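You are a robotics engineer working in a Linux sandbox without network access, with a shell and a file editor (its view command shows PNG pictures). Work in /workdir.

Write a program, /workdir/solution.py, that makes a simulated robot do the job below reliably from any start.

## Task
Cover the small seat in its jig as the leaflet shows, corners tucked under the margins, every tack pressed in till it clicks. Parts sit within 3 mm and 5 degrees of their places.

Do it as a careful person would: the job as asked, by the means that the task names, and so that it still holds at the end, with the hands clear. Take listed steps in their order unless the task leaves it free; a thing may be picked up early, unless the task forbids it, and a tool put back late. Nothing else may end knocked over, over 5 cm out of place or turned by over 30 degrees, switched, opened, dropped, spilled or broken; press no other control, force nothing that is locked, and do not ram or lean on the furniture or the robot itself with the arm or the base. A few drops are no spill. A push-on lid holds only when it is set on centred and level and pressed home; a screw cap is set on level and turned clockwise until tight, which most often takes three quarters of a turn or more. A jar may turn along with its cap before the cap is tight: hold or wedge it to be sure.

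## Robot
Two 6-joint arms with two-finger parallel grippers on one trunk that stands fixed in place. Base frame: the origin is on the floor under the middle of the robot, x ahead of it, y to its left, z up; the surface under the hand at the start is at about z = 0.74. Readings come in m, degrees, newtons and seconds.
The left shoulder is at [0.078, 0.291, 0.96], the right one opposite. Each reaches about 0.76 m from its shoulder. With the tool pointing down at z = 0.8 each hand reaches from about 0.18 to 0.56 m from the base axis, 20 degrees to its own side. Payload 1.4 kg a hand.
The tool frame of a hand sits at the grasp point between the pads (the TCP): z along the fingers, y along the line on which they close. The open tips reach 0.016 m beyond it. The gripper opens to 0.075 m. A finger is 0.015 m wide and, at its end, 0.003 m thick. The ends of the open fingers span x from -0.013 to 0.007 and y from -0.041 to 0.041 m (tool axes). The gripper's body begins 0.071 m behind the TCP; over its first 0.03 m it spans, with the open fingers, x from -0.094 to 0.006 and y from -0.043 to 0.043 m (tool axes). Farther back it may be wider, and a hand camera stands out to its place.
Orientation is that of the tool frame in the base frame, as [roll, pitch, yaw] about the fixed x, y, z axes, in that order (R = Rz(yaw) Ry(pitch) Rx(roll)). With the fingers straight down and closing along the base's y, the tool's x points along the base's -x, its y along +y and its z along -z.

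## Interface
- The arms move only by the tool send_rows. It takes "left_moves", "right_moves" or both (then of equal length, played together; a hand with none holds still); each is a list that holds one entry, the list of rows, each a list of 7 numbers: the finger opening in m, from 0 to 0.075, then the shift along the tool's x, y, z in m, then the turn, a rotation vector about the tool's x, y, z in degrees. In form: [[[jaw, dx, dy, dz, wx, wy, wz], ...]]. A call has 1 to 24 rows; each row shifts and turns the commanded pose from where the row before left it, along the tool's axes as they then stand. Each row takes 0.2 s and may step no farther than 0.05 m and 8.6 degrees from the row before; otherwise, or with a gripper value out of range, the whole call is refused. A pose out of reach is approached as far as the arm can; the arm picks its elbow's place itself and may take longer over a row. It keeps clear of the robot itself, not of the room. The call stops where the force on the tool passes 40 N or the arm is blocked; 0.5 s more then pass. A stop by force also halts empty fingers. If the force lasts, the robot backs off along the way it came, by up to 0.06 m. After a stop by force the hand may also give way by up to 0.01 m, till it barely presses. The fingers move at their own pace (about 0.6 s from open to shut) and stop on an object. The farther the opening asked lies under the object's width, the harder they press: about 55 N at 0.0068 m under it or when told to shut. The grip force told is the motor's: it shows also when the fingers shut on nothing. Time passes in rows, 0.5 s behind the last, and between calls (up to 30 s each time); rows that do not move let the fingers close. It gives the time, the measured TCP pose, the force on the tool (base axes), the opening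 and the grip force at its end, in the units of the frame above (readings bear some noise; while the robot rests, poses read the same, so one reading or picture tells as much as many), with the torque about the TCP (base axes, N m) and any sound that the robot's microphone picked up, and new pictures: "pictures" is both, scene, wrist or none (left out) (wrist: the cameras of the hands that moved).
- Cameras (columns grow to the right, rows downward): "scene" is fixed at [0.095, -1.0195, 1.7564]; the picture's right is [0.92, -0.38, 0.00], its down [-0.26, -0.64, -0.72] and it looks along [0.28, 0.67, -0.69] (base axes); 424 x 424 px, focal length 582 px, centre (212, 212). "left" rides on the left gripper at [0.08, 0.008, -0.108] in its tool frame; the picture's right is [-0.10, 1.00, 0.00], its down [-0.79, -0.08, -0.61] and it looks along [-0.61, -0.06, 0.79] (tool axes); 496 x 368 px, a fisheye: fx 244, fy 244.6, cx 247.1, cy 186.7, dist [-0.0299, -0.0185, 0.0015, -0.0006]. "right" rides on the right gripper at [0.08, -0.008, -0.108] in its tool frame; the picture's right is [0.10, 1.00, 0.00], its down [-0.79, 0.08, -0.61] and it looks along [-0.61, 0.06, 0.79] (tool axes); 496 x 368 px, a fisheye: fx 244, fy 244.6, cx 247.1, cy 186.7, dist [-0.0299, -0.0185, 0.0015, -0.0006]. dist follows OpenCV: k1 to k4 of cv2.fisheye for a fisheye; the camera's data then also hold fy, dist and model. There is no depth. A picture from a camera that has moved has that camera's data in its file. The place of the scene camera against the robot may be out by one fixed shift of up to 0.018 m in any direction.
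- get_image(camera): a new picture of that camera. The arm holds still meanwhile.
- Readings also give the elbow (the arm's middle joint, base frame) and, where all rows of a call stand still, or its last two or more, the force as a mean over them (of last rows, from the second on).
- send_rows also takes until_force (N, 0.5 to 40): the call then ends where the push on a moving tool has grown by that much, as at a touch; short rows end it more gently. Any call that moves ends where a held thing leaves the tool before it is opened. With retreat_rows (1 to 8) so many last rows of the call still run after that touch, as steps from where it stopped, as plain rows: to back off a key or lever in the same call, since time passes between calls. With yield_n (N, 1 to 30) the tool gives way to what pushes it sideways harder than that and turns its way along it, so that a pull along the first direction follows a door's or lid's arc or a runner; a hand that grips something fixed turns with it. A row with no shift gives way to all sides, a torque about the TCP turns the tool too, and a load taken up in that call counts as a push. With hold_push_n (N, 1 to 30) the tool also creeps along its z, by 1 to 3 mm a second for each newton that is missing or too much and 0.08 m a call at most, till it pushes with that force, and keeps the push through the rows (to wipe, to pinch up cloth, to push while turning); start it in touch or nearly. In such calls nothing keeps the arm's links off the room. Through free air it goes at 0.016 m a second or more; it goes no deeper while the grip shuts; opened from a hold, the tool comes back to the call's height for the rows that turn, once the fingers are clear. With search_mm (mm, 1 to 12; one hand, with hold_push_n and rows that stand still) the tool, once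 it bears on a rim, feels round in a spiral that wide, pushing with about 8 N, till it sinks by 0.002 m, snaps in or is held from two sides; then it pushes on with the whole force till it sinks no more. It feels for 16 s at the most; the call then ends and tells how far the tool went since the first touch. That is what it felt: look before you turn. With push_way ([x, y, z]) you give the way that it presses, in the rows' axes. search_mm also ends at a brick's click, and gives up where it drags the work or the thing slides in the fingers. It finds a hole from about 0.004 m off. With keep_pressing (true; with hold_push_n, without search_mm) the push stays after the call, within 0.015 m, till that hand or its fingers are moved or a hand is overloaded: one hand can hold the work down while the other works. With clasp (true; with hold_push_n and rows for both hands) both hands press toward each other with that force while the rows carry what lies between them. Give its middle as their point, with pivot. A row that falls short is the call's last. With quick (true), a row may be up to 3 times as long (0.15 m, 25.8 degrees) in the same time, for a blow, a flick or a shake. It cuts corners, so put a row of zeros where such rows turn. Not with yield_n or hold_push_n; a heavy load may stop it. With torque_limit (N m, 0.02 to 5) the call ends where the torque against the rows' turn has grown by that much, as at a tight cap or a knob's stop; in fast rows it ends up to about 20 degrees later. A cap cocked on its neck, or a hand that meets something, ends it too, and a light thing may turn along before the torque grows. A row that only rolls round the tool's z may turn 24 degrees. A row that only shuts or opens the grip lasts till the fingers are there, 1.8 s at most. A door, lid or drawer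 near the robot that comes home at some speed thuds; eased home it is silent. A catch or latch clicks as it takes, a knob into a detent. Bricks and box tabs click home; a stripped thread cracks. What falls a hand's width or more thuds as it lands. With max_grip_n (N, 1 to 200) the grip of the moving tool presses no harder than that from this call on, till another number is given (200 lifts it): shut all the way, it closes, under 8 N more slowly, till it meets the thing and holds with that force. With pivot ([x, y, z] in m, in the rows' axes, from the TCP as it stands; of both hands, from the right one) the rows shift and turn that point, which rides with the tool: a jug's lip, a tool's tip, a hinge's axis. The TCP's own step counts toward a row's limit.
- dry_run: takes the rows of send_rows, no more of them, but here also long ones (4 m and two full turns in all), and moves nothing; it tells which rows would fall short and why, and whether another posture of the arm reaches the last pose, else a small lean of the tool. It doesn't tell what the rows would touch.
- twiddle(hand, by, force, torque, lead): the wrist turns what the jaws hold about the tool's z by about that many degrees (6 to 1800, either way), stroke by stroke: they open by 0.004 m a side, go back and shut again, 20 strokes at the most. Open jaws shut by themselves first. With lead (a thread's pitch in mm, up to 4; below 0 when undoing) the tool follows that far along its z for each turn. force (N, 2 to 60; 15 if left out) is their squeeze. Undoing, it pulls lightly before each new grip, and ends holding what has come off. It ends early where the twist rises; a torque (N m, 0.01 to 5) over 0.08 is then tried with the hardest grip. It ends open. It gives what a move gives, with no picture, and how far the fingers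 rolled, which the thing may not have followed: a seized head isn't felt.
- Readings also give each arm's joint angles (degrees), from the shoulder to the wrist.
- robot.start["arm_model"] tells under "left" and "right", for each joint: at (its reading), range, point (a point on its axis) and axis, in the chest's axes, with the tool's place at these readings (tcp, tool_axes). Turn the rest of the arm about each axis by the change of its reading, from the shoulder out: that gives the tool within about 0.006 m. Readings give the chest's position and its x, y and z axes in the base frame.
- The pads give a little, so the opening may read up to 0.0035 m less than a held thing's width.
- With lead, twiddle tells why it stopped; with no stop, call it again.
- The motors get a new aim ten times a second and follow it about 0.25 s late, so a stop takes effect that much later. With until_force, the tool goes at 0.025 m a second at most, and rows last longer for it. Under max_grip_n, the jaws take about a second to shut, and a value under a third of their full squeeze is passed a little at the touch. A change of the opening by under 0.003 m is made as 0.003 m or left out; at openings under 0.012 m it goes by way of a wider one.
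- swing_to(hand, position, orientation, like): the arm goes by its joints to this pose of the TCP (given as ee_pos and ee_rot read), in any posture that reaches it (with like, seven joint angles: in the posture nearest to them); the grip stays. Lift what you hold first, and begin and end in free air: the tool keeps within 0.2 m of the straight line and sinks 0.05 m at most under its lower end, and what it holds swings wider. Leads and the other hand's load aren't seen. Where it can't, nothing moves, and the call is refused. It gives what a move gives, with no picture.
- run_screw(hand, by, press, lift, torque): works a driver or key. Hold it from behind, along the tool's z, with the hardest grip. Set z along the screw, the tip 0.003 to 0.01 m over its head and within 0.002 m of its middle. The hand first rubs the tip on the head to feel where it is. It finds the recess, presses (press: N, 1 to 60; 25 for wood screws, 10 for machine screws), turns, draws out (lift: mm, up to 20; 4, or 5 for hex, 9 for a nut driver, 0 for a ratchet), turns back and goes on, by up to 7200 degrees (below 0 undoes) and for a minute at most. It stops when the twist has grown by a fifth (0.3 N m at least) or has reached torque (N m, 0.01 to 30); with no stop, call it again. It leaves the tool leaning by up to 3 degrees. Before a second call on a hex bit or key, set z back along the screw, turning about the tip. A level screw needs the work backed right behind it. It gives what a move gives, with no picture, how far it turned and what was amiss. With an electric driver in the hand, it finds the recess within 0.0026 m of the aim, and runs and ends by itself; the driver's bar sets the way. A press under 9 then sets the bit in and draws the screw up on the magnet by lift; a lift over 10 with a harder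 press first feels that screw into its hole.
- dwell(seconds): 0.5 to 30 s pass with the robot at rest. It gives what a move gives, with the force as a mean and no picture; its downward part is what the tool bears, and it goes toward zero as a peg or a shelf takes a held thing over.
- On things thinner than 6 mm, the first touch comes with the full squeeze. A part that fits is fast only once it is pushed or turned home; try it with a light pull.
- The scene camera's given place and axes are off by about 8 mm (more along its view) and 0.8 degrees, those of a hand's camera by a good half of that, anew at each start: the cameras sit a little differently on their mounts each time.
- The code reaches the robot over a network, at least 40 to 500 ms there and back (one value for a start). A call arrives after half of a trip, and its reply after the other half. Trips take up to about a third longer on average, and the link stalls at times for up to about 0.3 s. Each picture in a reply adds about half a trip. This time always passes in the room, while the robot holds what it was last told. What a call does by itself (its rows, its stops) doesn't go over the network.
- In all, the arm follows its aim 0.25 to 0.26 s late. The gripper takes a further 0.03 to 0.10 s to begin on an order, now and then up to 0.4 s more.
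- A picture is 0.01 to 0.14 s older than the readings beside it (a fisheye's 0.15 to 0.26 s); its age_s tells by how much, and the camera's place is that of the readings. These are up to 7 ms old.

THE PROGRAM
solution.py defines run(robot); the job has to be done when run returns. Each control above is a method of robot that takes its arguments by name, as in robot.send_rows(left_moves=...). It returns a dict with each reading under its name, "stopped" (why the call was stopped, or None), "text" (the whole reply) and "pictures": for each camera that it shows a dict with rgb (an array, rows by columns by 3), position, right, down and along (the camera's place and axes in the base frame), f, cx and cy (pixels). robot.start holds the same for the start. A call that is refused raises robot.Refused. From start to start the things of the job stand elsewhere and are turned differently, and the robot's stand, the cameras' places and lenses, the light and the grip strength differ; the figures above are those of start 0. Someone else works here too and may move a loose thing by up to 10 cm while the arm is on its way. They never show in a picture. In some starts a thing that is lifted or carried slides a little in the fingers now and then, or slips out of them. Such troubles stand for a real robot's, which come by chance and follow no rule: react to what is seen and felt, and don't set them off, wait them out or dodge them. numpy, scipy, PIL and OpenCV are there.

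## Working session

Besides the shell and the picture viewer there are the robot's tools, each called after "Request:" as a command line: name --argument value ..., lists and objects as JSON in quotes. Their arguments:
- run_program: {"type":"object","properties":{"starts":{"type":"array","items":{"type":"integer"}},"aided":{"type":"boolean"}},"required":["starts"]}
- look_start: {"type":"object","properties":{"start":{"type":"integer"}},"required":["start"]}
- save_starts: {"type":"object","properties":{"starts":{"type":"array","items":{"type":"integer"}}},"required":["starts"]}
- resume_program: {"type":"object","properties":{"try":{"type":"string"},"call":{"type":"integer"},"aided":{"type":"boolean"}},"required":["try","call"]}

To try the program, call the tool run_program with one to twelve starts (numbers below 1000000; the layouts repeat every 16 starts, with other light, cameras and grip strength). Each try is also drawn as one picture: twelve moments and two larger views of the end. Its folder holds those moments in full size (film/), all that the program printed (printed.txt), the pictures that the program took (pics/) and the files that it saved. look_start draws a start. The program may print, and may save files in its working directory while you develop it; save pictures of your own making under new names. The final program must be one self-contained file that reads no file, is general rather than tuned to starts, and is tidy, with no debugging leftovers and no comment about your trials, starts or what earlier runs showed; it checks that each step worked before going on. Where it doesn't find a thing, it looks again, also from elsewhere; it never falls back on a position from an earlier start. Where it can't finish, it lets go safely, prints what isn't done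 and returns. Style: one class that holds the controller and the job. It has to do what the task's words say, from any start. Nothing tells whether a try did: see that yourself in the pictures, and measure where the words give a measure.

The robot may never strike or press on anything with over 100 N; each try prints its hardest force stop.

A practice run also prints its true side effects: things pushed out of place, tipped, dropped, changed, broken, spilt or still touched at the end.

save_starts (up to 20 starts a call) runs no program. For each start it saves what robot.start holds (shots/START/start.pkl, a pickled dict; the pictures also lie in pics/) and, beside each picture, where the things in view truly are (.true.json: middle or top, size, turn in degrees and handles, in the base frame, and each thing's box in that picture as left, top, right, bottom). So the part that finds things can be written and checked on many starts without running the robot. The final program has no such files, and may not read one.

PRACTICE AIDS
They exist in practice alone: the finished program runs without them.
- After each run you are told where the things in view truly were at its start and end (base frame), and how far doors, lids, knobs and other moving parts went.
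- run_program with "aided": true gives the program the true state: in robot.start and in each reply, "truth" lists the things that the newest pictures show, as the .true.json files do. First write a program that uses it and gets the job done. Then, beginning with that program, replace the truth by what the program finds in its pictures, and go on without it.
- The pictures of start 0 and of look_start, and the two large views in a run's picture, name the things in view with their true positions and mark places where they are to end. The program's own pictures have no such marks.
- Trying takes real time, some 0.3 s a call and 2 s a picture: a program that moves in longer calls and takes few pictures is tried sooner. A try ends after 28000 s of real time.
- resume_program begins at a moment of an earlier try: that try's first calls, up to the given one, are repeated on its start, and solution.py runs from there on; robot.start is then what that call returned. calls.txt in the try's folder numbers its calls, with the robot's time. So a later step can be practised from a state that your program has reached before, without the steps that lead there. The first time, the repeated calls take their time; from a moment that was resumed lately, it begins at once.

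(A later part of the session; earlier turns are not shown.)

```bash
cd /workdir && sed -n 420,860p core.py
```

```text
    return (head * (1 - pin)) @ patch.head + pin @ patch.pin


def make_flap(name, pivot, inward, half):
    """A piece of linen that turns about a level line: upright at 0 degrees, folded in at 90."""
    pivot, inward = np.array(pivot, float), unit(inward)
    axis = np.cross(UP, inward)
    holes = np.flatnonzero((PLY_HOLES - pivot) @ inward < 0.021)
    eyelets = np.outer(PLY_HOLES[holes] @ axis, axis) + EYELET_OUT * UP
    return Bag(name=name, pivot=pivot, inward=inward, axis=axis, half=half, holes=holes, eyelets=eyelets, part=None,
               tries=0)


class Trouble(Exception):
    """A step that didn't work."""


class SeatCoverer:
    def __init__(self, robot):
        self.robot = robot
        self.reply = robot.start
        self.arms = {side: self.make_arm(side, k) for k, side in enumerate(SIDES)}
        self.origin, self.heading = np.array([0.5, 0., 0.752]), np.eye(3)
        self.prior, spread = np.tile(ARM_PRIOR, 2), np.tile(ARM_SPREAD, 2)
        self.fit = self.prior.copy()
        self.covariance, self.sureness = np.diag(spread ** 2), np.diag(spread ** -2.)
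        self.sightings, self.tacks, self.phantoms, self.active = [], [], [], None
        self.holes, self.misses = ['empty'] * len(PLY_HOLES), np.zeros(len(PLY_HOLES))
        self.floor = 0.004
        self.boxes = {'anything': [(-0.25, 1, -1, 1, -1, 0.12)]}
        self.foam = Bag(name='foam', part=None, home=np.array([0.025, 0.305, 0.038]), seated=0.034, thickness=0.03,
                        half=np.array([0.091, 0.1175]), depth=0.014, squeeze=12, drop=0.016,
                        halfway=np.array([0.007, 0.272, 0.008]))
        self.ply = Bag(name='ply', part=None, home=np.array([0.025, -0.305, 0.017]), seated=0.043, thickness=0.009,
                       half=np.array([0.0935, 0.119]), depth=0.012, squeeze=35, drop=0.,
                       halfway=np.array([0.007, -0.272, 0.008]), covered=False)
        self.corners = [make_flap(f'{x} {y} corner', (i * 0.085, k * 0.11, 0.044), (-i, -k, 0), 0.01)
                        for x, i in (('back', 1), ('front', -1)) for y, k in (('left', 1), ('right', -1))]
        self.margins = [make_flap('back margin', (0.0965, 0, 0.046), (-1, 0, 0), 0.095),
                        make_flap('left margin', (0, 0.1215, 0.046), (0, -1, 0), 0.07),
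                        make_flap('right margin', (0, -0.1215, 0.046), (0, 1, 0), 0.07),
                        make_flap('front margin', (-0.0965, 0, 0.046), (1, 0, 0), 0.095)]
        self.take(robot.start)
        for arm in self.arms.values():
            arm.aim = arm.now.pos, arm.now.rot

    # ---------------------------------------------------------------- the arms and their errors

    def make_arm(self, side, index):
        start = self.robot.start
        model, picture = start['arm_model'][side], start['pictures'][side]
        chest, axes = np.array(start['chest position']), np.array(start['chest axes']).T
        limits = np.radians(model['range'])[JOINTS]
        arm = Bag(side=side, params=slice(index * len(ARM_PRIOR), (index + 1) * len(ARM_PRIOR)),
                  q0=np.radians(model['at'])[JOINTS], low=limits[:, 0] + 0.03, high=limits[:, 1] - 0.03,
                  points=np.array(model['point'])[JOINTS] @ axes.T + chest,
                  axes=unit(np.array(model['axis'])[JOINTS] @ axes.T), tcp=axes @ model['tcp'] + chest,
                  tool=squared(axes @ np.array(model['tool_axes']).T), now=None, slack=np.zeros(6), slack_at=None,
                  jaw=min(0.075, start[side + '_width']), held=None,
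                  mat=mat_colour(picture['rgb'].astype(np.float32), MAT_COLOUR))
        arm.low[2] = np.radians(21)
        rot = Rotation.from_euler('xyz', start[side + '_ee_rot'], degrees=True).as_matrix()
        arm.camera_pos = rot.T @ (picture['position'] - np.array(start[side + '_ee_pos']))
        arm.camera_rot = rot.T @ squared(np.array([picture[k] for k in ('right', 'down', 'along')]).T)
        arm.lens = Bag(focal=np.array([picture['f'], picture['fy']]), centre=np.array([picture['cx'], picture['cy']]),
                       dist=np.array(picture['dist']))
        return arm

    def take(self, reply):
        """Keep the readings of a reply. A snap or a pop comes from the tack nearest to the working hand."""
        self.reply = reply
        for side, arm in self.arms.items():
            q = np.radians(reply[side + '_joint angles'])[JOINTS]
            lag = np.zeros(6) if arm.now is None else np.clip(arm.now.lag + (q - arm.now.q) / np.radians(0.15), -1, 1)
            arm.now = Bag(q=q, lag=lag, pos=np.array(reply[side + '_ee_pos']),
                          rot=Rotation.from_euler('xyz', reply[side + '_ee_rot'], degrees=True).as_matrix())
            arm.width = reply[side + '_width']
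        heard = str(reply.get('heard'))
        if self.ply.covered and ('snap' in heard or 'pop' in heard):
            nearest = np.linalg.norm((PLY_HOLES - self.tool(self.active)[0])[:, :2], axis=1).argmin()
            self.holes[nearest] = 'home' if heard.rfind('snap') > heard.rfind('pop') else 'standing'

    def true_tool(self, arm, reading, slack=0.):
        """Where the tool really is in the jig's frame at a reading, and how that depends on the arm's errors."""
        x = self.fit[arm.params]
        p0, r0, points, axes = forward(arm, reading.q)
        torques = weight_torques(r0, points, axes)
        errors = x[ZERO] + slack
        errors[1:5] += x[SAG] * torques
        errors[[0, 4, 5]] -= x[PLAY] * reading.lag[[0, 4, 5]]
        p1, r1, points, axes = forward(arm, reading.q + errors)
        links = unit(points[2:4] - points[1:3])
        frame = self.heading.T @ turn(np.r_[x[TILT], 0])
        foot = self.heading.T @ (points[0] - self.origin) + x[BASE]
        pos = foot + frame @ (p1 + reading.pos - p0 + x[LINK] @ links - points[0])
        rot = frame @ r1 @ r0.T @ reading.rot
        points, axes = foot + (points - points[0]) @ frame.T, axes @ frame.T
        joints = np.vstack([np.cross(axes, pos - points).T, axes.T])
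        jac = np.zeros((6, len(x)))
        jac[:, ZERO], jac[:, SAG] = joints, joints[:, 1:5] * torques
        jac[:, PLAY] = -joints[:, [0, 4, 5]] * reading.lag[[0, 4, 5]]
        jac[:3, BASE], jac[:3, LINK] = np.eye(3), frame @ links.T
        jac[:3, TILT], jac[3:, TILT] = np.cross(self.heading[:2], pos - foot).T, self.heading[:2].T
        return pos, rot, jac

    def slack_near(self, arm, q):
        """The joints' play as last seen; it counts only near that posture."""
        if arm.slack_at is None:
            return np.zeros(6)
        return arm.slack * np.exp(-np.sum((q - arm.slack_at) ** 2) / 0.3 ** 2)

    def tool(self, arm):
        return self.true_tool(arm, arm.now, self.slack_near(arm, arm.now.q))[:2]

    def posture(self, arm, pos, rot, near=None):
        """The reading at which the tool really has this pose, or None if it is out of reach."""
        want_pos, want_rot = self.origin + self.heading @ pos, self.heading @ rot
        if near is None:
            wrist = want_pos - 0.2 * want_rot[:, 2] - 0.044 * want_rot[:, 0] - arm.points[0]
            swing = np.radians(bearing(wrist))
            roll = np.radians(wrap(bearing([want_rot[1, 1], -want_rot[0, 1]]) - bearing(wrist)))
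            sign = np.sign(arm.axes[0, 2])
            q = np.clip([sign * swing, 0.6, 1.4, 0.9, 1.57, -sign * roll], arm.low, arm.high)
            near = Bag(q=q, lag=arm.now.lag)
            near.pos, near.rot = forward(arm, q)[:2]
        wide = Bag(**{**vars(arm), 'low': arm.low - 0.1, 'high': arm.high + 0.1})
        for _ in range(3):
            p, r, _ = self.true_tool(arm, near, self.slack_near(arm, near.q))
            goal_pos = near.pos + self.heading @ (pos - p)
            goal_rot = self.heading @ rot @ r.T @ self.heading.T @ near.rot
            q = inverse(wide, goal_pos, goal_rot, near.q)
            if q is None:
                return None
            near = Bag(q=q, lag=arm.now.lag, pos=goal_pos, rot=goal_rot)
        return near if np.all(q > arm.low) and np.all(q < arm.high) else None

    def goal(self, arm, pos, rot):
        goal = None if pos is None else self.posture(arm, pos, rot)
        if goal is None:
            raise Trouble(f'a place is out of the {arm.side} arm\'s reach')
        return goal

    def note(self, *what):
        pass

    # ---------------------------------------------------------------- seeing

    def place_view(self, view, slack=0.):
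        """Give a hand camera's picture its true place and lens; returns how the place depends on the errors."""
        arm = self.arms[view.side]
        x = self.fit[arm.params]
        view.tool_pos, view.tool_rot, jac = self.true_tool(arm, view.reading, slack)
        lever = view.tool_rot @ (arm.camera_pos + x[SHIFT])
        view.pos, view.rot = view.tool_pos + lever, view.tool_rot @ turn(x[TURN]) @ arm.camera_rot
        view.lens = Bag(focal=arm.lens.focal * (1 + x[LENS][0]), centre=arm.lens.centre + x[LENS][1:],
                        dist=arm.lens.dist)
        jac[:3] -= skew(lever) @ jac[3:]
        jac[:3, SHIFT] = jac[3:, TURN] = view.tool_rot
        return jac

    def make_view(self, arm, picture):
        axes = squared(np.array([picture[k] for k in ('right', 'down', 'along')]).T)
        reading = Bag(**{**vars(arm.now), 'rot': axes @ arm.camera_rot.T})
        rgb = picture['rgb'].astype(np.float32)
        arm.mat = mat_colour(rgb, arm.mat)
        view = Bag(side=arm.side, reading=reading, rgb=balanced(rgb, arm.mat), width=arm.width, marks=[])
        view.brightest = np.percentile(view.rgb[..., 1], 99.5)
        self.place_view(view, self.slack_near(arm, reading.q))
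        view.free = self.hand_mask(view)
        return view

    def new_part(self, pose, spread):
        """Add the unknown pose (x, y, z, turns about x, y, z) of a thing to the fit; returns where it is kept."""
        self.prior, self.fit = np.r_[self.prior, pose], np.r_[self.fit, pose]
        self.covariance = block_diag(self.covariance, np.diag(np.square(spread)))
        self.sureness = block_diag(self.sureness, np.diag(1 / np.square(spread)))
        return slice(len(self.fit) - 6, len(self.fit))

    def loosen(self):
        """Allow for the jig, the seat in it and the ply in that having been shoved a little since the last picture."""
        ways, shove = np.zeros((len(self.fit), 7)), 0.0006 if self.ply.covered else 0.0012
        for arm in self.arms.values():
            foot = self.heading.T @ (arm.points[0] - self.origin)
            ways[arm.params][BASE, :3] = np.c_[shove * np.eye(3)[:, :2], 0.002 * np.cross(UP, foot)]
            ways[arm.params][ZERO.start, 2] = 0.002 * arm.axes[0, 2]
        if self.ply.covered:
            ways[self.ply.part][:2, 3:5] = 0.0004 * np.eye(2)
            for part in filter(None, (thing.part for thing in [self.ply] + self.margins)):
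                ways[part][:2, 5:] = 0.001 * np.eye(2)
        self.covariance = self.covariance + ways @ ways.T
        self.prior, self.sureness, self.sightings = self.fit.copy(), np.linalg.inv(self.covariance), []

    def set_flap(self, flap, angle, doubt):
        edges = [FLAP_LENGTH * turn(np.radians(angle + k * doubt) * flap.axis) @ UP for k in (-1.4, 1.4)]
        self.boxes[flap.name] = [bounds([flap.pivot + side * flap.half * flap.axis + edge
                                         for side in (1, -1) for edge in edges + [0]], 0.001)]
        if len(flap.eyelets):
            flap.part = self.new_part(np.r_[flap.pivot, np.radians(angle) * flap.axis],
                                      np.r_[[0.0002 + 0.00006 * doubt] * 2, 0.0002,
                                            np.radians(doubt) * np.abs(flap.axis) + 1e-4])

    def set_slab(self, slab, pos, rot, spread):
        slab.part = self.new_part(np.r_[pos, rotvec(rot)], spread)
        self.boxes[slab.name] = [bounds(self.on_part(slab.part, (SLAB_CORNERS + SLAB_CORNERS[0] * [i, k, 0]) / 4), 0)
                                 for i, k in product((-3, -1, 1, 3), repeat=2)]

    def on_part(self, part, points):
        if part is None:
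            return np.array(points, float)
        return self.fit[part][:3] + np.asarray(points, float) @ turn(self.fit[part][3:]).T

    def mark_model(self, view, marks):
        """Where marks (part, point) should show, how that depends on the fit, and on the joints' play."""
        arm = self.arms[view.side]
        place = self.place_view(view)
        points = np.array([view.tool_pos + view.tool_rot @ mark[1] if mark[0] == 'hand' else self.on_part(*mark[:2])
                           for mark in marks])
        pixels = project(view, points)
        slopes = np.stack([project(view, points + step) - pixels for step in 1e-6 * np.eye(3)], -1) / 1e-6
        jac = np.zeros((len(marks), 2, len(self.fit)))
        for row, slope, point, pixel, mark in zip(jac, slopes, points, pixels, marks):
            own = np.hstack([-slope, slope @ skew(point - view.pos)]) @ place
            own[:, LENS] = np.c_[pixel - view.lens.centre, np.eye(2)]
            if mark[0] == 'hand':
                own[:, ZERO] = own[:, BASE.start:LENS.start] = 0
            row[:, arm.params] = own
            if isinstance(mark[0], slice):
                row[:, mark[0]] = np.hstack([slope, -slope @ skew(point - self.fit[mark[0]][:3])])
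        jac = jac.reshape(-1, len(self.fit))
        return pixels.ravel(), jac, jac[:, arm.params][:, ZERO] * SLACK

    def weigh(self, view):
        """Turn a picture's marks (part, point, pixel, blur) into their share of the normal equations."""
        pixels, jac, play = self.mark_model(view, view.marks)
        miss = np.concatenate([mark[2] for mark in view.marks]) - pixels
        noise = np.diag(np.repeat([mark[3] for mark in view.marks], 2) ** 2) + play @ play.T
        root = np.linalg.cholesky(noise)
        view.rows = solve_triangular(root, jac, lower=True)
        view.values = solve_triangular(root, miss + jac @ self.fit, lower=True)
        view.slack = SLACK * (play.T @ np.linalg.solve(noise, miss))

    def refit(self, views):
        for view in views:
            self.weigh(view)
        normal, right = self.sureness.copy(), np.zeros(len(self.fit))
        for view in self.sightings:
            n = view.rows.shape[1]
            normal[:n, :n] += view.rows.T @ view.rows
            right[:n] += view.rows.T @ (view.values - view.rows @ self.prior[:n])
        self.covariance = np.linalg.inv(normal)
        self.fit = self.prior + self.covariance @ right

    def learn(self, view, marks):
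        """Refine the fit by the marks seen in a picture, leaving out those that don't agree with the rest."""
        marks = list(marks)
        while marks:
            pixels, jac, play = self.mark_model(view, marks)
            miss = np.concatenate([mark[2] for mark in marks]) - pixels
            doubt = jac @ self.covariance @ jac.T
            noise = np.diag(np.repeat([mark[3] for mark in marks], 2) ** 2 + 1e-3 * np.diag(doubt)) + play @ play.T
            sureness = np.linalg.inv(doubt + 2 * noise)
            odd = np.abs(sureness @ miss / np.sqrt(np.diag(sureness))).reshape(-1, 2).max(1)
            if odd.max() < 4:
                break
            marks.pop(odd.argmax())
        arm, view.marks = self.arms[view.side], marks
        if marks:
            sighting = Bag(side=view.side, reading=view.reading, marks=marks)
            self.sightings.append(sighting)
            own = [other for other in self.sightings if other.side == view.side]
            for _ in range(3):
                self.refit(own if len(own) < 16 else [sighting])
            self.weigh(sighting)
            arm.slack, arm.slack_at = sighting.slack, view.reading.q
        self.place_view(view, self.slack_near(arm, view.reading.q))
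        return len(marks)

    def doubts(self, view, part, points, normal):
        """How far from its place in a plane each point may show; infinite where it is out of sight."""
        pixels, jac, play = self.mark_model(view, [(part, point) for point in points])
        blur = np.sqrt((((jac @ self.covariance) * jac).sum(1) + (play ** 2).sum(1)).reshape(-1, 2).max(1))
        rays = self.on_part(part, points) - view.pos
        grain = (rays ** 2).sum(1) / (np.abs(rays @ normal) + 1e-6) / view.lens.focal[0]
        shows = sample(view.free, pixels.reshape(-1, 2)) * (np.abs(unit(rays) @ normal) > 0.3)
        return np.where(shows, (3 * blur + 1) * grain, np.inf), grain

    def hole_marks(self, view, holes, part, points):
        """Pair the holes seen in a picture with the drilled holes of a part."""
        places = self.on_part(part, points)
        reach = min(self.doubts(view, part, points, UP)[0].min() + 0.002, 0.022)
        seen = on_level(view, holes, places[:, 2].mean())[:, :2]
        _, pairs, _, _ = match_pattern(places[:, :2], seen, np.arange(-8, 9, 2) if reach > 0.008 else [0], reach, 0.004)
        return [(part, points[i], holes[k], 0.15) for i, k in pairs if len(pairs) >= (1 if reach < 0.008 else 3)]

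    def ring_marks(self, view, part, points, axes, radius, stuff):
        """Find the round openings of a part in a picture."""
        axes = axes @ turn(self.fit[part][3:]).T
        marks = []
        for point, reach, grain in zip(points, *self.doubts(view, part, points, np.cross(*axes))):
            if reach < 9 * radius and radius > 2.5 * grain:
                places, scores = ring_map(view, self.on_part(part, point), axes, radius, min(reach, 0.018), stuff)
                middle, share = ring_middle(view, places[scores.argmax()], axes, radius)
                if scores.max() > 0.55 and share > 0.65:
                    marks.append((part, point, project(view, middle), 0.3 / share ** 2))
        return marks

    def find_marks(self, view):
        holes = wood_holes(view.rgb)
        marks = self.tip_marks(view)
        for rack in (RACK_HOLES[:5], RACK_HOLES[5:]):
            marks += self.hole_marks(view, holes, None, rack)
        if self.ply.part and not self.ply.covered:
            marks += self.hole_marks(view, holes, self.ply.part, PLY_HOLES)
        for slab in (self.foam, self.ply):
            if slab.part:
                marks += self.ring_marks(view, slab.part, FINGER_HOLES, np.eye(3)[:2], FINGER_HOLE_RADIUS, slab.name)
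        for flap in self.margins:
            empty = [eyelet for eyelet, hole in zip(flap.eyelets, flap.holes) if self.holes[hole] == 'empty']
            if flap.part and empty:
                facing = np.sign((view.pos - flap.pivot) @ turn(self.fit[flap.part][3:]) @ flap.inward)
                marks += self.ring_marks(view, flap.part, empty + 0.001 * facing * flap.inward,
                                         np.array([flap.axis, UP]), EYELET_RADIUS, 'linen')
        return marks

    def look(self, arm):
        """Take a picture and refine the fit by all that is known in it."""
        view = self.picture(arm)
        self.learn(view, self.find_marks(view))
        return view

    def tip_marks(self, view):
        """The hand's own fingertips, where they stand against something bright."""
        marks = []
        for side in (1, -1) if view.width > 0.04 else ():
            point = FINGERTIP + [0, side * (view.width / 2 + 0.0013), 0]
            tip, base = project(view, view.tool_pos + np.array([point, point - [0.004, 0, 0.01]]) @ view.tool_rot.T)
            way = unit(base - tip)
            along, across = np.mgrid[-26:26:0.25, -20:20:0.25]
            pixels = tip + along[..., None] * way + across[..., None] * [way[1], -way[0]]
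            red = sample(view.rgb[..., 0], pixels)
            bright, dark = np.median(red[:24]), np.percentile(red[-40:], 12)
            _, labels, boxes, _ = cv2.connectedComponentsWithStats((red < (bright + dark) / 2).astype(np.uint8))
            finger = labels == np.bincount(labels[-8:].ravel(), minlength=2)[1:].argmax() + 1
            if bright < 1.9 * dark or not finger.any() or finger[:24].any():
                continue
            end = along[finger].min()
            if 15 < (finger & (along < end + 6)).sum() / 16 < 45:
                marks.append(('hand', point, pixels[finger & (along < end + 2)].mean(0) - way, 0.5))
        return marks

    def hand_mask(self, view):
        """The pixels that the arm's own hand and the robot's body leave free."""
        free = np.zeros(view.rgb.shape[:2], np.uint8)
        cv2.circle(free, tuple(int(v) for v in view.lens.centre), 255, 1, -1)
        x, z, thickness = FINGER.T
        for side in (1, -1):
            edges = [np.c_[x, side * (view.width / 2 + y), z] for y in (0 * x - 0.0005, thickness + 0.0005)]
            for k in range(len(FINGER) // 2 - 1):
                slab = np.vstack([edge[[k, k + 1, -k - 1, -k - 2]] for edge in edges])
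                pixels = project(view, view.tool_pos + slab @ view.tool_rot.T)
                cv2.fillConvexPoly(free, cv2.convexHull(pixels.round().astype(np.int32)), 0)
            root = view.tool_pos + view.tool_rot @ [0.004, side * (view.width / 2 + 0.018), -0.052]
            cv2.circle(free, tuple(int(v) for v in project(view, root)), 26, 0, -1)
        free[int(view.lens.centre[1]) + 65:, 100:395] = 0
        _, front, _, _, _, top = self.shelf()
        if view.pos[2] > top:
            rows, columns = np.mgrid[:free.shape[0]:4, :free.shape[1]:4]
            ahead = (on_level(view, np.stack([columns, rows], -1) + 1.5, top)[..., 0] - front).clip(-1, 1)
            free[cv2.resize(ahead, free.shape[::-1]) < 0] = 0
        return cv2.erode(free, np.ones((3, 3)))

    def tint(self, view):
        """Work out, pixel by pixel, what looks like a tack's head and what like its pin."""
        if hasattr(view, 'head'):
            return
        rgb = cv2.GaussianBlur(view.rgb, (0, 0), 0.7)
        red, green, blue = (rgb + 3).transpose(2, 0, 1)
        plain = ramp(np.log(red / np.maximum(green, blue)), -0.15, -0.03)
        wood = ramp(np.log(red / blue), 0.36, 0.5) * ramp(red, 35, 55)
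        pale = ramp(blue - cv2.morphologyEx(blue, cv2.MORPH_OPEN, np.ones((9, 9))), 12, 50)
        view.head = plain * (1 - wood) * ramp(green, 125, 100)
        view.pin = pale * (1 - wood)
        view.brown = np.log(red / green)
        rows, columns = np.mgrid[:rgb.shape[0]:4, :rgb.shape[1]:4]
        places = on_level(view, np.stack([columns, rows], -1) + 1.5, TABLE).clip(-2, 2)
        places = cv2.resize(places, rgb.shape[1::-1])
        view.on_table = np.minimum(places[..., 0] - TABLE_EDGE, places[..., 1] - TABLE_END) > 0.002
        view.grain = np.linalg.norm(places - view.pos, axis=-1) * (1 - 0.016 / (view.pos[2] - TABLE)) / view.lens.focal[0]

    def patch(self, view, point):
        """The surroundings of a point as the camera faces them, weighted for tack_match."""
        self.tint(view)
        ray = unit(point - view.pos)
        across = unit(np.cross(ray, view.rot[:, 1]))
        patch = Bag(eye=view.pos, ray=ray, distance=np.linalg.norm(point - view.pos),
                    plane=np.array([across, np.cross(ray, across)]))
        grid = np.mgrid[-0.024:0.0241:0.001, -0.024:0.0241:0.001].reshape(2, -1).T
        patch.grid = grid[np.linalg.norm(grid, axis=1) < 0.024]
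        pixels = project(view, point + patch.grid @ patch.plane)
        head, pin, free, on_table = (sample(layer.astype(np.float32), pixels)
                                     for layer in (view.head, view.pin, view.free, view.on_table))
        patch.head = free * np.minimum(2 * head - 1, on_table) / 180
        patch.pin = free * (2 * pin + 0.9 * head - 0.7) / 120
        patch.seen = free[np.linalg.norm(patch.grid, axis=1) < 0.01].mean()
        return patch

    def see_tacks(self, view):
        """The tacks in a picture. Heads may run together with other dark things, so the blobs' cores are tried too."""
        self.tint(view)
        blobs = ((view.head > 0.5) & view.on_table & (view.free > 0)).astype(np.uint8)
        blobs = cv2.morphologyEx(blobs, cv2.MORPH_OPEN, cv2.getStructuringElement(cv2.MORPH_ELLIPSE, (4, 4)))
        depth, from_pin = (cv2.distanceTransform(mask.astype(np.uint8), cv2.DIST_L2, 3) * view.grain
                           for mask in (blobs * (view.brown > 0.03), view.pin < 0.4))
        tacks = []
        for mask, area, score in ((blobs, 3e-5, 0.6), (depth > 0.0025, 4e-6, 0.9),
                                  ((depth > 0.001) & (from_pin < 0.009), 8e-6, 0.9)):
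            _, _, boxes, middles = cv2.connectedComponentsWithStats(mask.astype(np.uint8))
            for box, middle in zip(boxes[1:], middles[1:]):
                size = view.grain[int(middle[1]), int(middle[0])]
                known = any(np.linalg.norm(project(view, tack.head) - middle) * size < 0.012 for tack in tacks)
                if not known and size < 0.0014 and area < box[4] * size ** 2 < 5e-4 and max(box[2:4]) * size < 0.035:
                    tack = self.fit_tack(view, middle - 0.5 * (mask is blobs))
                    if (tack.score > score and self.is_brown(view, tack.head)
                            and all(np.linalg.norm(tack.head - other.head) > 0.012 for other in tacks)):
                        tacks.append(tack)
        return tacks

    @staticmethod
    def is_brown(view, head):
        """Whether a tack's head would have its colour; linen in the shade is as dark, but grey."""
        points = head + np.vstack([0.002 * CIRCLE, 0.0045 * CIRCLE]) @ view.rot.T[:2]
        return np.percentile(sample(view.brown, project(view, points)), 70) > 0.055

    def ground_under(self, point):
        """The height of what a tack would rest on at a place."""
        boxes = np.array(FIXTURES)
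        over = (boxes[:, 0:4:2] < point[:2]).all(1) & (boxes[:, 1:4:2] > point[:2]).all(1)
        return boxes[over, 5].max(initial=TABLE)

    def fit_tack(self, view, pixel, like=None):
        """The tack at a pixel that best explains a picture: lying, upside down or standing in a rack."""
```

```bash
cd /workdir && sed -n 860,1260p core.py
```

```text
        """The tack at a pixel that best explains a picture: lying, upside down or standing in a rack."""
        best = Bag(score=0.)
        grounds = (RIM,) if self.ground_under(on_level(view, pixel, RIM)) == RIM else (0., TABLE, RACK_HOLES[0, 2])
        for ground in grounds if like is None else (like.ground,):
            start = on_level(view, pixel, ground + 0.006)
            if like is None and ground not in [self.ground_under(start + np.r_[0.007 * way, 0]) for way in CIRCLE[::4]]:
                continue
            patch = self.patch(view, start)
            if patch.seen < 0.3:
                continue

            def place(poses):
                rise = np.radians(poses[:, 3])
                height = ground + HEAD_RADIUS * np.abs(np.cos(rise)) + HEAD_HALF * np.abs(np.sin(rise))
                heads = start + np.c_[poses[:, :2], 0 * rise] + np.outer((height - start[2]) / patch.ray[2], patch.ray)
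                return heads, tack_axis(poses[:, 2], poses[:, 3])

            kinds = [[(0, 0, yaw, 0) for yaw in range(0, 360, 15)], [(0, 0, 0, 90)]]
            if like is not None:
                kinds = [[(0, 0, bearing(like.axis), np.degrees(np.arcsin(like.axis[2])).round())]]
            elif np.linalg.norm(RACK_HOLES[:, :2] - start[:2], axis=1).min() < 0.006 and ground == RACK_HOLES[0, 2]:
                kinds = [[(0, 0, 0, -90)]]
            for poses in kinds:
                poses = np.array(poses, float)
                pose = poses[tack_match(patch, *place(poses)).argmax()]
                steps = np.diag([0.002, 0.002, 10, 10])[:2 if abs(pose[3]) > 80 else 3]
                for _ in range(16):
                    poses = pose + np.vstack([0 * pose, steps, -steps])
                    if len(steps) > 2 and like is None:
                        poses[:, 3] = self.pin_rise(*place(poses), ground)
                    scores = tack_match(patch, *place(poses))
                    pose, steps = poses[scores.argmax()], steps * (0.5 if scores.argmax() == 0 else 1)
                    if steps[0, 0] < 0.0001:
                        break
                head, axis = (values[0] for values in place(pose[None]))
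                tack = Bag(head=head, axis=axis, ground=ground, score=scores.max() + 0.1 * (pose[3] < -80), tries=0)
                if axis[2] > -0.9 and like is None:
                    tack.score -= 100 * self.misfit(tack)
                if tack.score > best.score:
                    best = tack
        return best

    def pin_rise(self, heads, axes, ground):
        """By how many degrees the pins of lying tacks have to slope up to clear the mat's edge."""
        level = unit(axes * [1, 1, 0])
        along = np.arange(0.006, PIN_END, 0.001)
        points = heads[:, None] + along[:, None] * level[:, None]
        over = (points[..., 0] > MAT_FRONT) & (np.abs(points[..., 1]) < MAT_SIDE)
        return np.degrees((over * np.arctan2(PIN_RADIUS - ground - HEAD_RADIUS, along)).max(1)).clip(0, 40) * (ground < 0)

    def misfit(self, tack):
        """How far a tack's head would be sunk into something, or would hang in the air."""
        across = unit(np.cross(tack.axis, [0.001, 0, 1]))
        rim = tack.head + HEAD_RADIUS * CIRCLE @ np.array([across, np.cross(tack.axis, across)])
        rim = np.vstack([rim + side * HEAD_HALF * tack.axis for side in (1, -1)])
        gap = box_gaps(rim, np.array(FIXTURES)).min()
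        return max(abs(gap) - 0.0015, 0)

    # ---------------------------------------------------------------- keeping clear

    def shelf(self):
        """The box of the robot's own front."""
        front, _, top = self.heading.T @ (SHELF - self.origin)
        return -1, front, -1, 1, top - 0.055, top

    def obstacles(self):
        heads = [bounds([hole + (TACK_TOP - HEAD_RADIUS) * UP], HEAD_RADIUS)
                 for hole, state in zip(PLY_HOLES, self.holes) if state != 'empty']
        return np.array(sum(self.boxes.values(), []) + heads + [self.shelf()])

    def clearance(self, pos, rot, jaw, ground=None, prey=None):
        """The least gap between the hand at a pose and anything else.

        A ground that the hand is meant to graze counts less, and so does the tack that it is after, which gives way.
        """
        balls, boxes = HAND if jaw is None else hand_balls(jaw), self.obstacles()
        points = pos + balls[:, :3] @ rot.T
        if ground is not None:
            boxes[np.abs(boxes[:, 5] - ground) < 0.0025, 5] -= 0.003
        gaps = box_gaps(points, boxes).min(1)
        for tack in self.tacks:
            if pos[2] < 0.1 and np.linalg.norm(tack.head - pos) < 0.2:
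                near = tack_gaps(points, tack)
                gaps = np.minimum(gaps, np.maximum(near + 0.001, near / 4) if tack is prey else near)
        return (gaps - balls[:, 3]).min()

    def reaches(self, arm, pos, rot, rise=0.025):
        """Whether the arm gets to a pose and to one above it with some joint travel to spare."""
        for lift in {0, rise}:
            goal = self.posture(arm, pos + lift * UP, rot) if self.stretch(arm, pos + lift * UP, rot) < 0.52 else None
            if goal is None or min((goal.q - arm.low).min(), (arm.high - goal.q).min()) < 0.03:
                return False
        return True

    def stretch(self, arm, pos, rot):
        """How far the wrist would be from the shoulder at a pose."""
        wrist = self.origin + self.heading @ (pos - rot @ [0.044, 0, 0.1665]) - arm.points[0]
        out, fingers = unit(wrist * [1, 1, 0]), self.heading @ rot[:, 2]
        return np.linalg.norm(wrist - 0.074 * unit(out * (fingers @ out) + UP * fingers[2]) - 0.02 * out - 0.041 * UP)

    def above(self, arm, pos, rot, rise):
        """A place over a pose, drawn back as far as the arm needs, or None."""
        places = (pos + [-back, 0, rise] for back in (0, 0.004, 0.01, 0.02, 0.03, 0.045))
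        return next((place for place in places if self.reaches(arm, place, rot, 0)), None)

    def nearest_arms(self, point):
        return sorted(self.arms.values(), key=lambda arm: np.linalg.norm(self.origin + self.heading @ point - arm.points[0]))

    def radial(self, arm, point):
        """The bearing of a point from the arm's foot."""
        return bearing(point - self.heading.T @ (arm.points[0] - self.origin))

    def vantage(self, arm, point, distance, side):
        """A free pose from which the hand's camera looks down on a point, or None."""
        for pitch, farther in ((-5, 0), (-5, 0.03), (10, 0.02), (10, 0.06), (25, 0.06), (25, 0.1), (35, 0.13)):
            for turned in (0, 30, -30, 60, -60, 90, -90):
                rot = attitude(self.radial(arm, point) + side + turned, pitch)
                pos = point - rot @ (arm.camera_pos + (distance + farther) * np.array([-0.33, 0, 0.944]))
                if self.clearance(pos, rot, 0.06) > 0.012 and self.reaches(arm, pos, rot, 0):
                    return pos, rot
        return None

    # ---------------------------------------------------------------- moving

    def send(self, arm, rows, rest=0, **options):
        """Play rows and then so many still ones, 24 to a call."""
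        rows = rows + [[float(arm.jaw)] + [0.] * 6] * rest
        for i in range(0, len(rows), 24):
            try:
                self.take(self.robot.send_rows(**{arm.side + '_moves': [rows[i:i + 24]]}, **options))
            except self.robot.Refused as refusal:
                arm.aim = arm.now.pos, arm.now.rot
                raise Trouble(f'a move was refused ({refusal})') from refusal
            if self.reply['stopped']:
                arm.aim = arm.now.pos, arm.now.rot
                break
        return self.reply

    def rows_to(self, arm, pos, rot, step):
        """Rows that take the arm's aim straight to a pose as the readings give it."""
        here, axes = arm.aim
        twist = rotvec(axes.T @ rot)
        count = int(max(np.linalg.norm(pos - here) / step, np.degrees(np.linalg.norm(twist)) / 8.4)) + 1
        rows = []
        for _ in range(count):
            rows.append([float(v) for v in (arm.jaw, *(axes.T @ (pos - here) / count), *np.degrees(twist / count))])
            axes = axes @ turn(twist / count)
        arm.aim = pos, rot
        return rows

    def move(self, arm, *poses, step=0.03, **options):
        """Go through poses of the jig's frame in straight lines."""
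        goals = [self.goal(arm, pos, rot) for pos, rot in poses]
        return self.send(arm, [row for goal in goals for row in self.rows_to(arm, goal.pos, goal.rot, step)], **options)

    def nudge(self, arm, shift, spin=(0, 0, 0), step=0.01, **options):
        """Shift and turn the aim by so much in the jig's frame."""
        pos, rot = arm.aim
        return self.send(arm, self.rows_to(arm, pos + self.heading @ shift, turn(self.heading @ spin) @ rot, step),
                         **options)

    def lag(self, arm):
        """How far the tool is from its aim, in the jig's axes."""
        return self.heading.T @ (arm.now.pos - arm.aim[0])

    def resync(self, arm):
        """In free air the tool follows its aim; where it is far off (over 1), the robot has cut the aim short."""
        off = max(np.linalg.norm(self.lag(arm)) / 0.012, np.linalg.norm(rotvec(arm.aim[1].T @ arm.now.rot)) / 0.05)
        if off > 1:
            arm.aim = arm.now.pos, arm.now.rot
        return off

    def ease(self, arm, shift, spin, rows=2, swirl=0., **options):
        """Shift and turn the aim with a dying quiver, which keeps the joints from sticking; maybe circling on the way."""
        pos, rot = arm.aim
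        quivering = []
        for k in range(1, rows + 8):
            share, size = min(k / rows, 1), min((rows + 7 - k) / 8, 1)
            circle = swirl * np.array([np.cos(k * 1.3), np.sin(k * 1.3), 0]) * ramp(k, rows, 0.5 * rows)
            quivering += self.rows_to(arm, pos + share * shift + circle,
                                      turn(share * spin) @ rot @ turn((-1) ** k * size * QUIVER), 0.045)
        return self.send(arm, quivering, **options)

    def steer(self, arm, pos, rot, gain=1., **options):
        """Ease the aim on by as much as the tool is off a pose, which makes up for a load's sag."""
        goal = self.goal(arm, pos, rot)
        return self.ease(arm, gain * (goal.pos - arm.now.pos), gain * rotvec(goal.rot @ arm.now.rot.T), **options)

    def close_in(self, arm, pos, rot, within=0.0008, rows=2, give=0.013):
        """Steer till the tool is at a pose, or is held up by more than it may give; the height matters least."""
        for attempt in range(4):
            blocked = self.reply['stopped'] or self.lag(arm)[2] > give
            if blocked or np.linalg.norm((pos - self.tool(arm)[0]) * [1, 1, 0.3]) < within:
                break
            self.steer(arm, pos, rot, gain=0.7 if attempt else 1, rows=2 if attempt else rows)

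    def settle(self, arm, pos, rot, within=0.0007, rows=2):
        """Go to a near pose in free air and take out what the soft joints leave over."""
        goal = self.goal(arm, pos, rot)
        self.ease(arm, goal.pos - arm.aim[0], rotvec(goal.rot @ arm.aim[1].T), rows)
        self.close_in(arm, pos, rot, within)
        if np.linalg.norm((pos - self.tool(arm)[0]) * [1, 1, 0.5]) > 0.004:
            raise Trouble(f'the {arm.side} hand doesn\'t get to its place')
        self.resync(arm)

    def raised(self, arm, pos, rot, level):
        """Joint angles for a pose lifted to a level, drawn in if it is out of reach there."""
        inward = unit((self.heading.T @ (arm.points[0] - self.origin) - pos) * [1, 1, 0])
        for back in (0, 0.02, 0.05, -0.03, -0.06):
            goal = self.posture(arm, np.r_[pos[:2], max(pos[2], level)] + back * inward, rot)
            if goal is not None:
                return goal.q
        return None

    def route(self, arm, pos, rot, goal):
        """Joint angles from here to a goal, by way of the lowest level at which the hand stays clear."""
        here, axes = self.tool(arm)
        offset = self.heading @ here + self.origin - arm.now.pos, self.heading @ pos + self.origin - goal.pos
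        twist = (rotvec(self.heading @ axes @ arm.now.rot.T), rotvec(self.heading @ rot @ goal.rot.T))
        best = (-np.inf, None)
        for level in (-1, 0.06, 0.09, 0.125, 0.16, 0.21):
            stops = [arm.now.q, goal.q]
            if level > 0:
                if level < min(here[2], pos[2]):
                    continue
                stops[1:1] = [self.raised(arm, p, r, level) for p, r in ((here, axes), (pos, rot)) if p[2] < level]
                if any(q is None for q in stops):
                    continue
            legs = [np.linspace(a, b, int(np.abs((b - a) * [2, 2, 1.5, 1, 1, 1]).max() / 0.13) + 2)[1:]
                    for a, b in zip(stops, stops[1:])]
            way = np.vstack([arm.now.q] + legs)
            gaps, places = [], []
            for share, q in zip(np.linspace(0, 1, len(way)), way):
                p, r = forward(arm, q)[:2]
                p = self.heading.T @ (p + (1 - share) * offset[0] + share * offset[1] - self.origin)
                r = self.heading.T @ turn((1 - share) * twist[0] + share * twist[1]) @ r
                gaps.append(self.clearance(p, r, arm.jaw if arm.held is None else arm.width))
                places.append(p)
            gone = np.r_[0, np.cumsum(np.linalg.norm(np.diff(places, axis=0), axis=1))]
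            wanted = np.minimum(0.7 * gaps[0] + 0.2 * gone, 0.7 * gaps[-1] + 0.2 * (gone[-1] - gone))
            spare = (gaps - np.minimum(wanted, 0.025 + 0.01 * (arm.held is not None)))[1:-1].min(initial=1)
            if spare > best[0] and min(gaps[1:]) > min(0, gaps[0]):
                best = (spare, legs)
                if spare > -0.001:
                    break
        if best[1] is None:
            raise Trouble(f'the {arm.side} hand has no clear way')
        return best[1]

    def travel(self, arm, pos, rot, jaw=None):
        """Go to a pose in free air, by the joints and over whatever is in the way."""
        self.resync(arm)
        goal = self.goal(arm, pos, rot)
        arm.jaw = arm.jaw if jaw is None else jaw
        rows = [[float(arm.jaw)] + [0.] * 6] * (3 if arm.held is None and arm.jaw < arm.width - 0.005 else 0)
        for leg in self.route(arm, pos, rot, goal):
            for q in leg:
                rows += self.rows_to(arm, *forward(arm, q)[:2], 0.048)
            rows.append([float(arm.jaw)] + [0.] * 6)
        self.send(arm, rows, rest=1)
        if self.resync(arm) > 2 or self.reply['stopped']:
            raise Trouble(f'the {arm.side} arm was stopped on its way')

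    def grip(self, arm, jaw, force=None, **options):
        arm.jaw = jaw
        if force is not None:
            options['max_grip_n'] = force
        self.send(arm, [], rest=1 if force is None else 4, **options)
        return arm.width

    def picture(self, arm):
        """A picture from the hand's camera, taken once the arm is at rest."""
        for _ in range(3):
            before = arm.now.q
            self.send(arm, [], rest=1, pictures='wrist')
            if np.abs(arm.now.q - before).max() < np.radians(0.25):
                break
        return self.make_view(arm, self.reply['pictures'][arm.side])

    # ---------------------------------------------------------------- finding the jig

    def park(self, arm):
        side = 1 if arm.side == 'left' else -1
        self.travel(arm, self.heading.T @ ([0.27, side * 0.53, 1.0] - self.origin), self.heading.T @ attitude(side * 45, 15))

    def use(self, arm):
        """One arm works at a time; the other waits at its side."""
        if self.active is not None and self.active is not arm:
            self.park(self.active)
        self.active = arm

    def visit(self, arm, pose, jaw):
        """Take an empty hand to a pose, if there is one; tells whether it got there."""
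        if pose is None:
            return False
        self.use(arm)
        try:
            self.travel(arm, *pose, jaw=jaw)
        except Trouble:
            return False
        return True

    def find_rack(self, arm):
        """Look for the arm's own rack; returns the picture, the marks of its holes and its middle in the base frame."""
        side, holes = (1, RACK_HOLES[:5]) if arm.side == 'left' else (-1, RACK_HOLES[5:])
        for x, y, z in ((0.38, 0.3, 0.97), (0.38, 0.2, 0.97), (0.38, 0.42, 0.97), (0.3, 0.3, 0.95), (0.44, 0.3, 0.94)):
            self.attempt(self.travel, arm, np.array([x, side * y, z]) - self.origin, attitude(), 0.075)
            view = self.picture(arm)
            pixels = wood_holes(view.rgb)
            seen = on_level(view, pixels, holes[0, 2])
            for inner in (holes, holes[[0, 1, 2, 4]], holes[[0, 1, 3, 4]], holes[[0, 2, 3, 4]]):
                _, pairs, _, _ = match_pattern(inner[:, :2], seen[:, :2], np.arange(-30, 31, 2), 0.35, 0.006)
                if len(pairs) == len(inner):
                    middle = np.mean([seen[k] - inner[i] + holes[2] for i, k in pairs], 0)
                    return view, [(None, inner[i], pixels[k], 0.15) for i, k in pairs], middle + self.origin
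        raise Trouble(f'the {arm.side} rack of the jig is nowhere to be seen')

    def find_jig(self):
        """Set the jig's frame by its two racks."""
        left, right = self.arms.values()
        first, second = (left, right) if left.now.pos[1] > -right.now.pos[1] else (right, left)
        self.park(second)
        found = {}
        for arm in (first, second):
            found[arm.side] = self.find_rack(arm)
            self.park(arm)
        self.heading = about_z(bearing(found['left'][2] - found['right'][2]) - 90)
        self.origin = (found['left'][2] + found['right'][2]) / 2 - self.heading @ RACK_HOLES.mean(0)
        self.boxes = {'fixtures': FIXTURES}
        for view, marks, _ in found.values():
            self.learn(view, marks)
        for flap in self.corners + self.margins:
            self.set_flap(flap, -35, 2)
        for slab in (self.foam, self.ply):
            self.boxes[slab.name] = [bounds(slab.home + SLAB_CORNERS, 0)]

    def survey(self):
        """Show each hand's camera the jig from many sides, which tells the arm's errors."""
        for slab, side, arm in ((self.ply, -1, self.arms['right']), (self.foam, 1, self.arms['left'])):
            for x, y, z, yaw, pitch in SURVEY:
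                if self.visit(arm, (np.array([x, side * y, z]), attitude(side * yaw, pitch)), 0.075):
                    view = self.picture(arm)
                    if slab.part is None:
                        self.spot_slab(view, slab, slab.home)
                    self.learn(view, self.find_marks(view))
        feet = [self.heading.T @ (arm.points[0] - self.origin) + self.fit[arm.params][BASE] for arm in self.arms.values()]
        self.heading = about_z(90 - bearing(feet[0] - feet[1]))
        self.origin = np.mean([arm.points[0] for arm in self.arms.values()], 0) - self.heading @ np.mean(feet, 0)
        for _ in range(4):
            self.refit(self.sightings)

    # ---------------------------------------------------------------- the foam and the ply

    def spot_slab(self, view, slab, around):
        """Seek a slab's two finger holes in a picture and give the slab a fresh pose by them."""
        pairs = []
        for z in {slab.home[2], slab.seated, slab.seated + 0.025, slab.seated + 0.05}:
            places, scores = ring_map(view, np.r_[around[:2], z], np.eye(3)[:2], FINGER_HOLE_RADIUS, 0.15, slab.name)
            first = places[scores.argmax()]
            scores = scores * (np.abs(np.linalg.norm(places - first, axis=1) - 0.058) < 0.007)
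            rough = np.array([first, places[scores.argmax()]])
            pairs += [(scores.max(), hole_pair(view, rough, lean)) for lean in LEANS if scores.max() > 0.5]
        if not pairs:
            return False
        plainness, best = max(pairs, key=lambda pair: pair[0] + pair[1].score)
        for step in (0, 4, 4, 2, 2, 1, 1):
            best = max([best] + [hole_pair(view, best.ends, best.lean + step * way) for way in CIRCLE[::4]],
                       key=lambda pair: pair.score)
        if plainness + best.score < 1.1:
            return False
        middle, rot = best.ends.mean(0), about_z(bearing((best.ends[0] - best.ends[1]) @ best.tilt) % 180 - 90)
        on_battens = on_level(view, project(view, middle), slab.home[2])
        if np.linalg.norm(on_battens - slab.home) < 0.03 and abs(middle[2] - slab.home[2]) < 0.04:
            self.set_slab(slab, on_battens, rot, [0.015, 0.015, 0.0003, 0.002, 0.002, 0.06])
        else:
            self.set_slab(slab, middle, best.tilt @ rot, [0.02, 0.02, 0.02, 0.03, 0.03, 0.06])
        return True

    def find_slab(self, slab, around):
        """Look for a slab where it should be, and then all along its way to the seat."""
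        slab.part = None
        for place in [around, around + [-0.07, 0, 0]] + [slab.home * [0, share, 1] for share in (0, 0.5, 1, 1.3, -0.4)]:
            for arm in self.nearest_arms(place):
                if self.visit(arm, self.slab_vantage(arm, place), 0.075):
                    view = self.picture(arm)
                    found = self.spot_slab(view, slab, place)
                    self.learn(view, self.find_marks(view))
                    if found:
                        return
                    break
        raise Trouble(f'the {slab.name} is nowhere to be seen')

    def look_at(self, place):
        """Look down on a place from well above, with the working arm if it can; None if neither gets there."""
        for arm in [self.active] + self.nearest_arms(place):
            if self.visit(arm, self.slab_vantage(arm, place), 0.075):
                return self.look(arm)
        return None

    def slab_vantage(self, arm, place):
        for pitch, distance in ((5, 0.2), (15, 0.2), (25, 0.22), (35, 0.24)):
```

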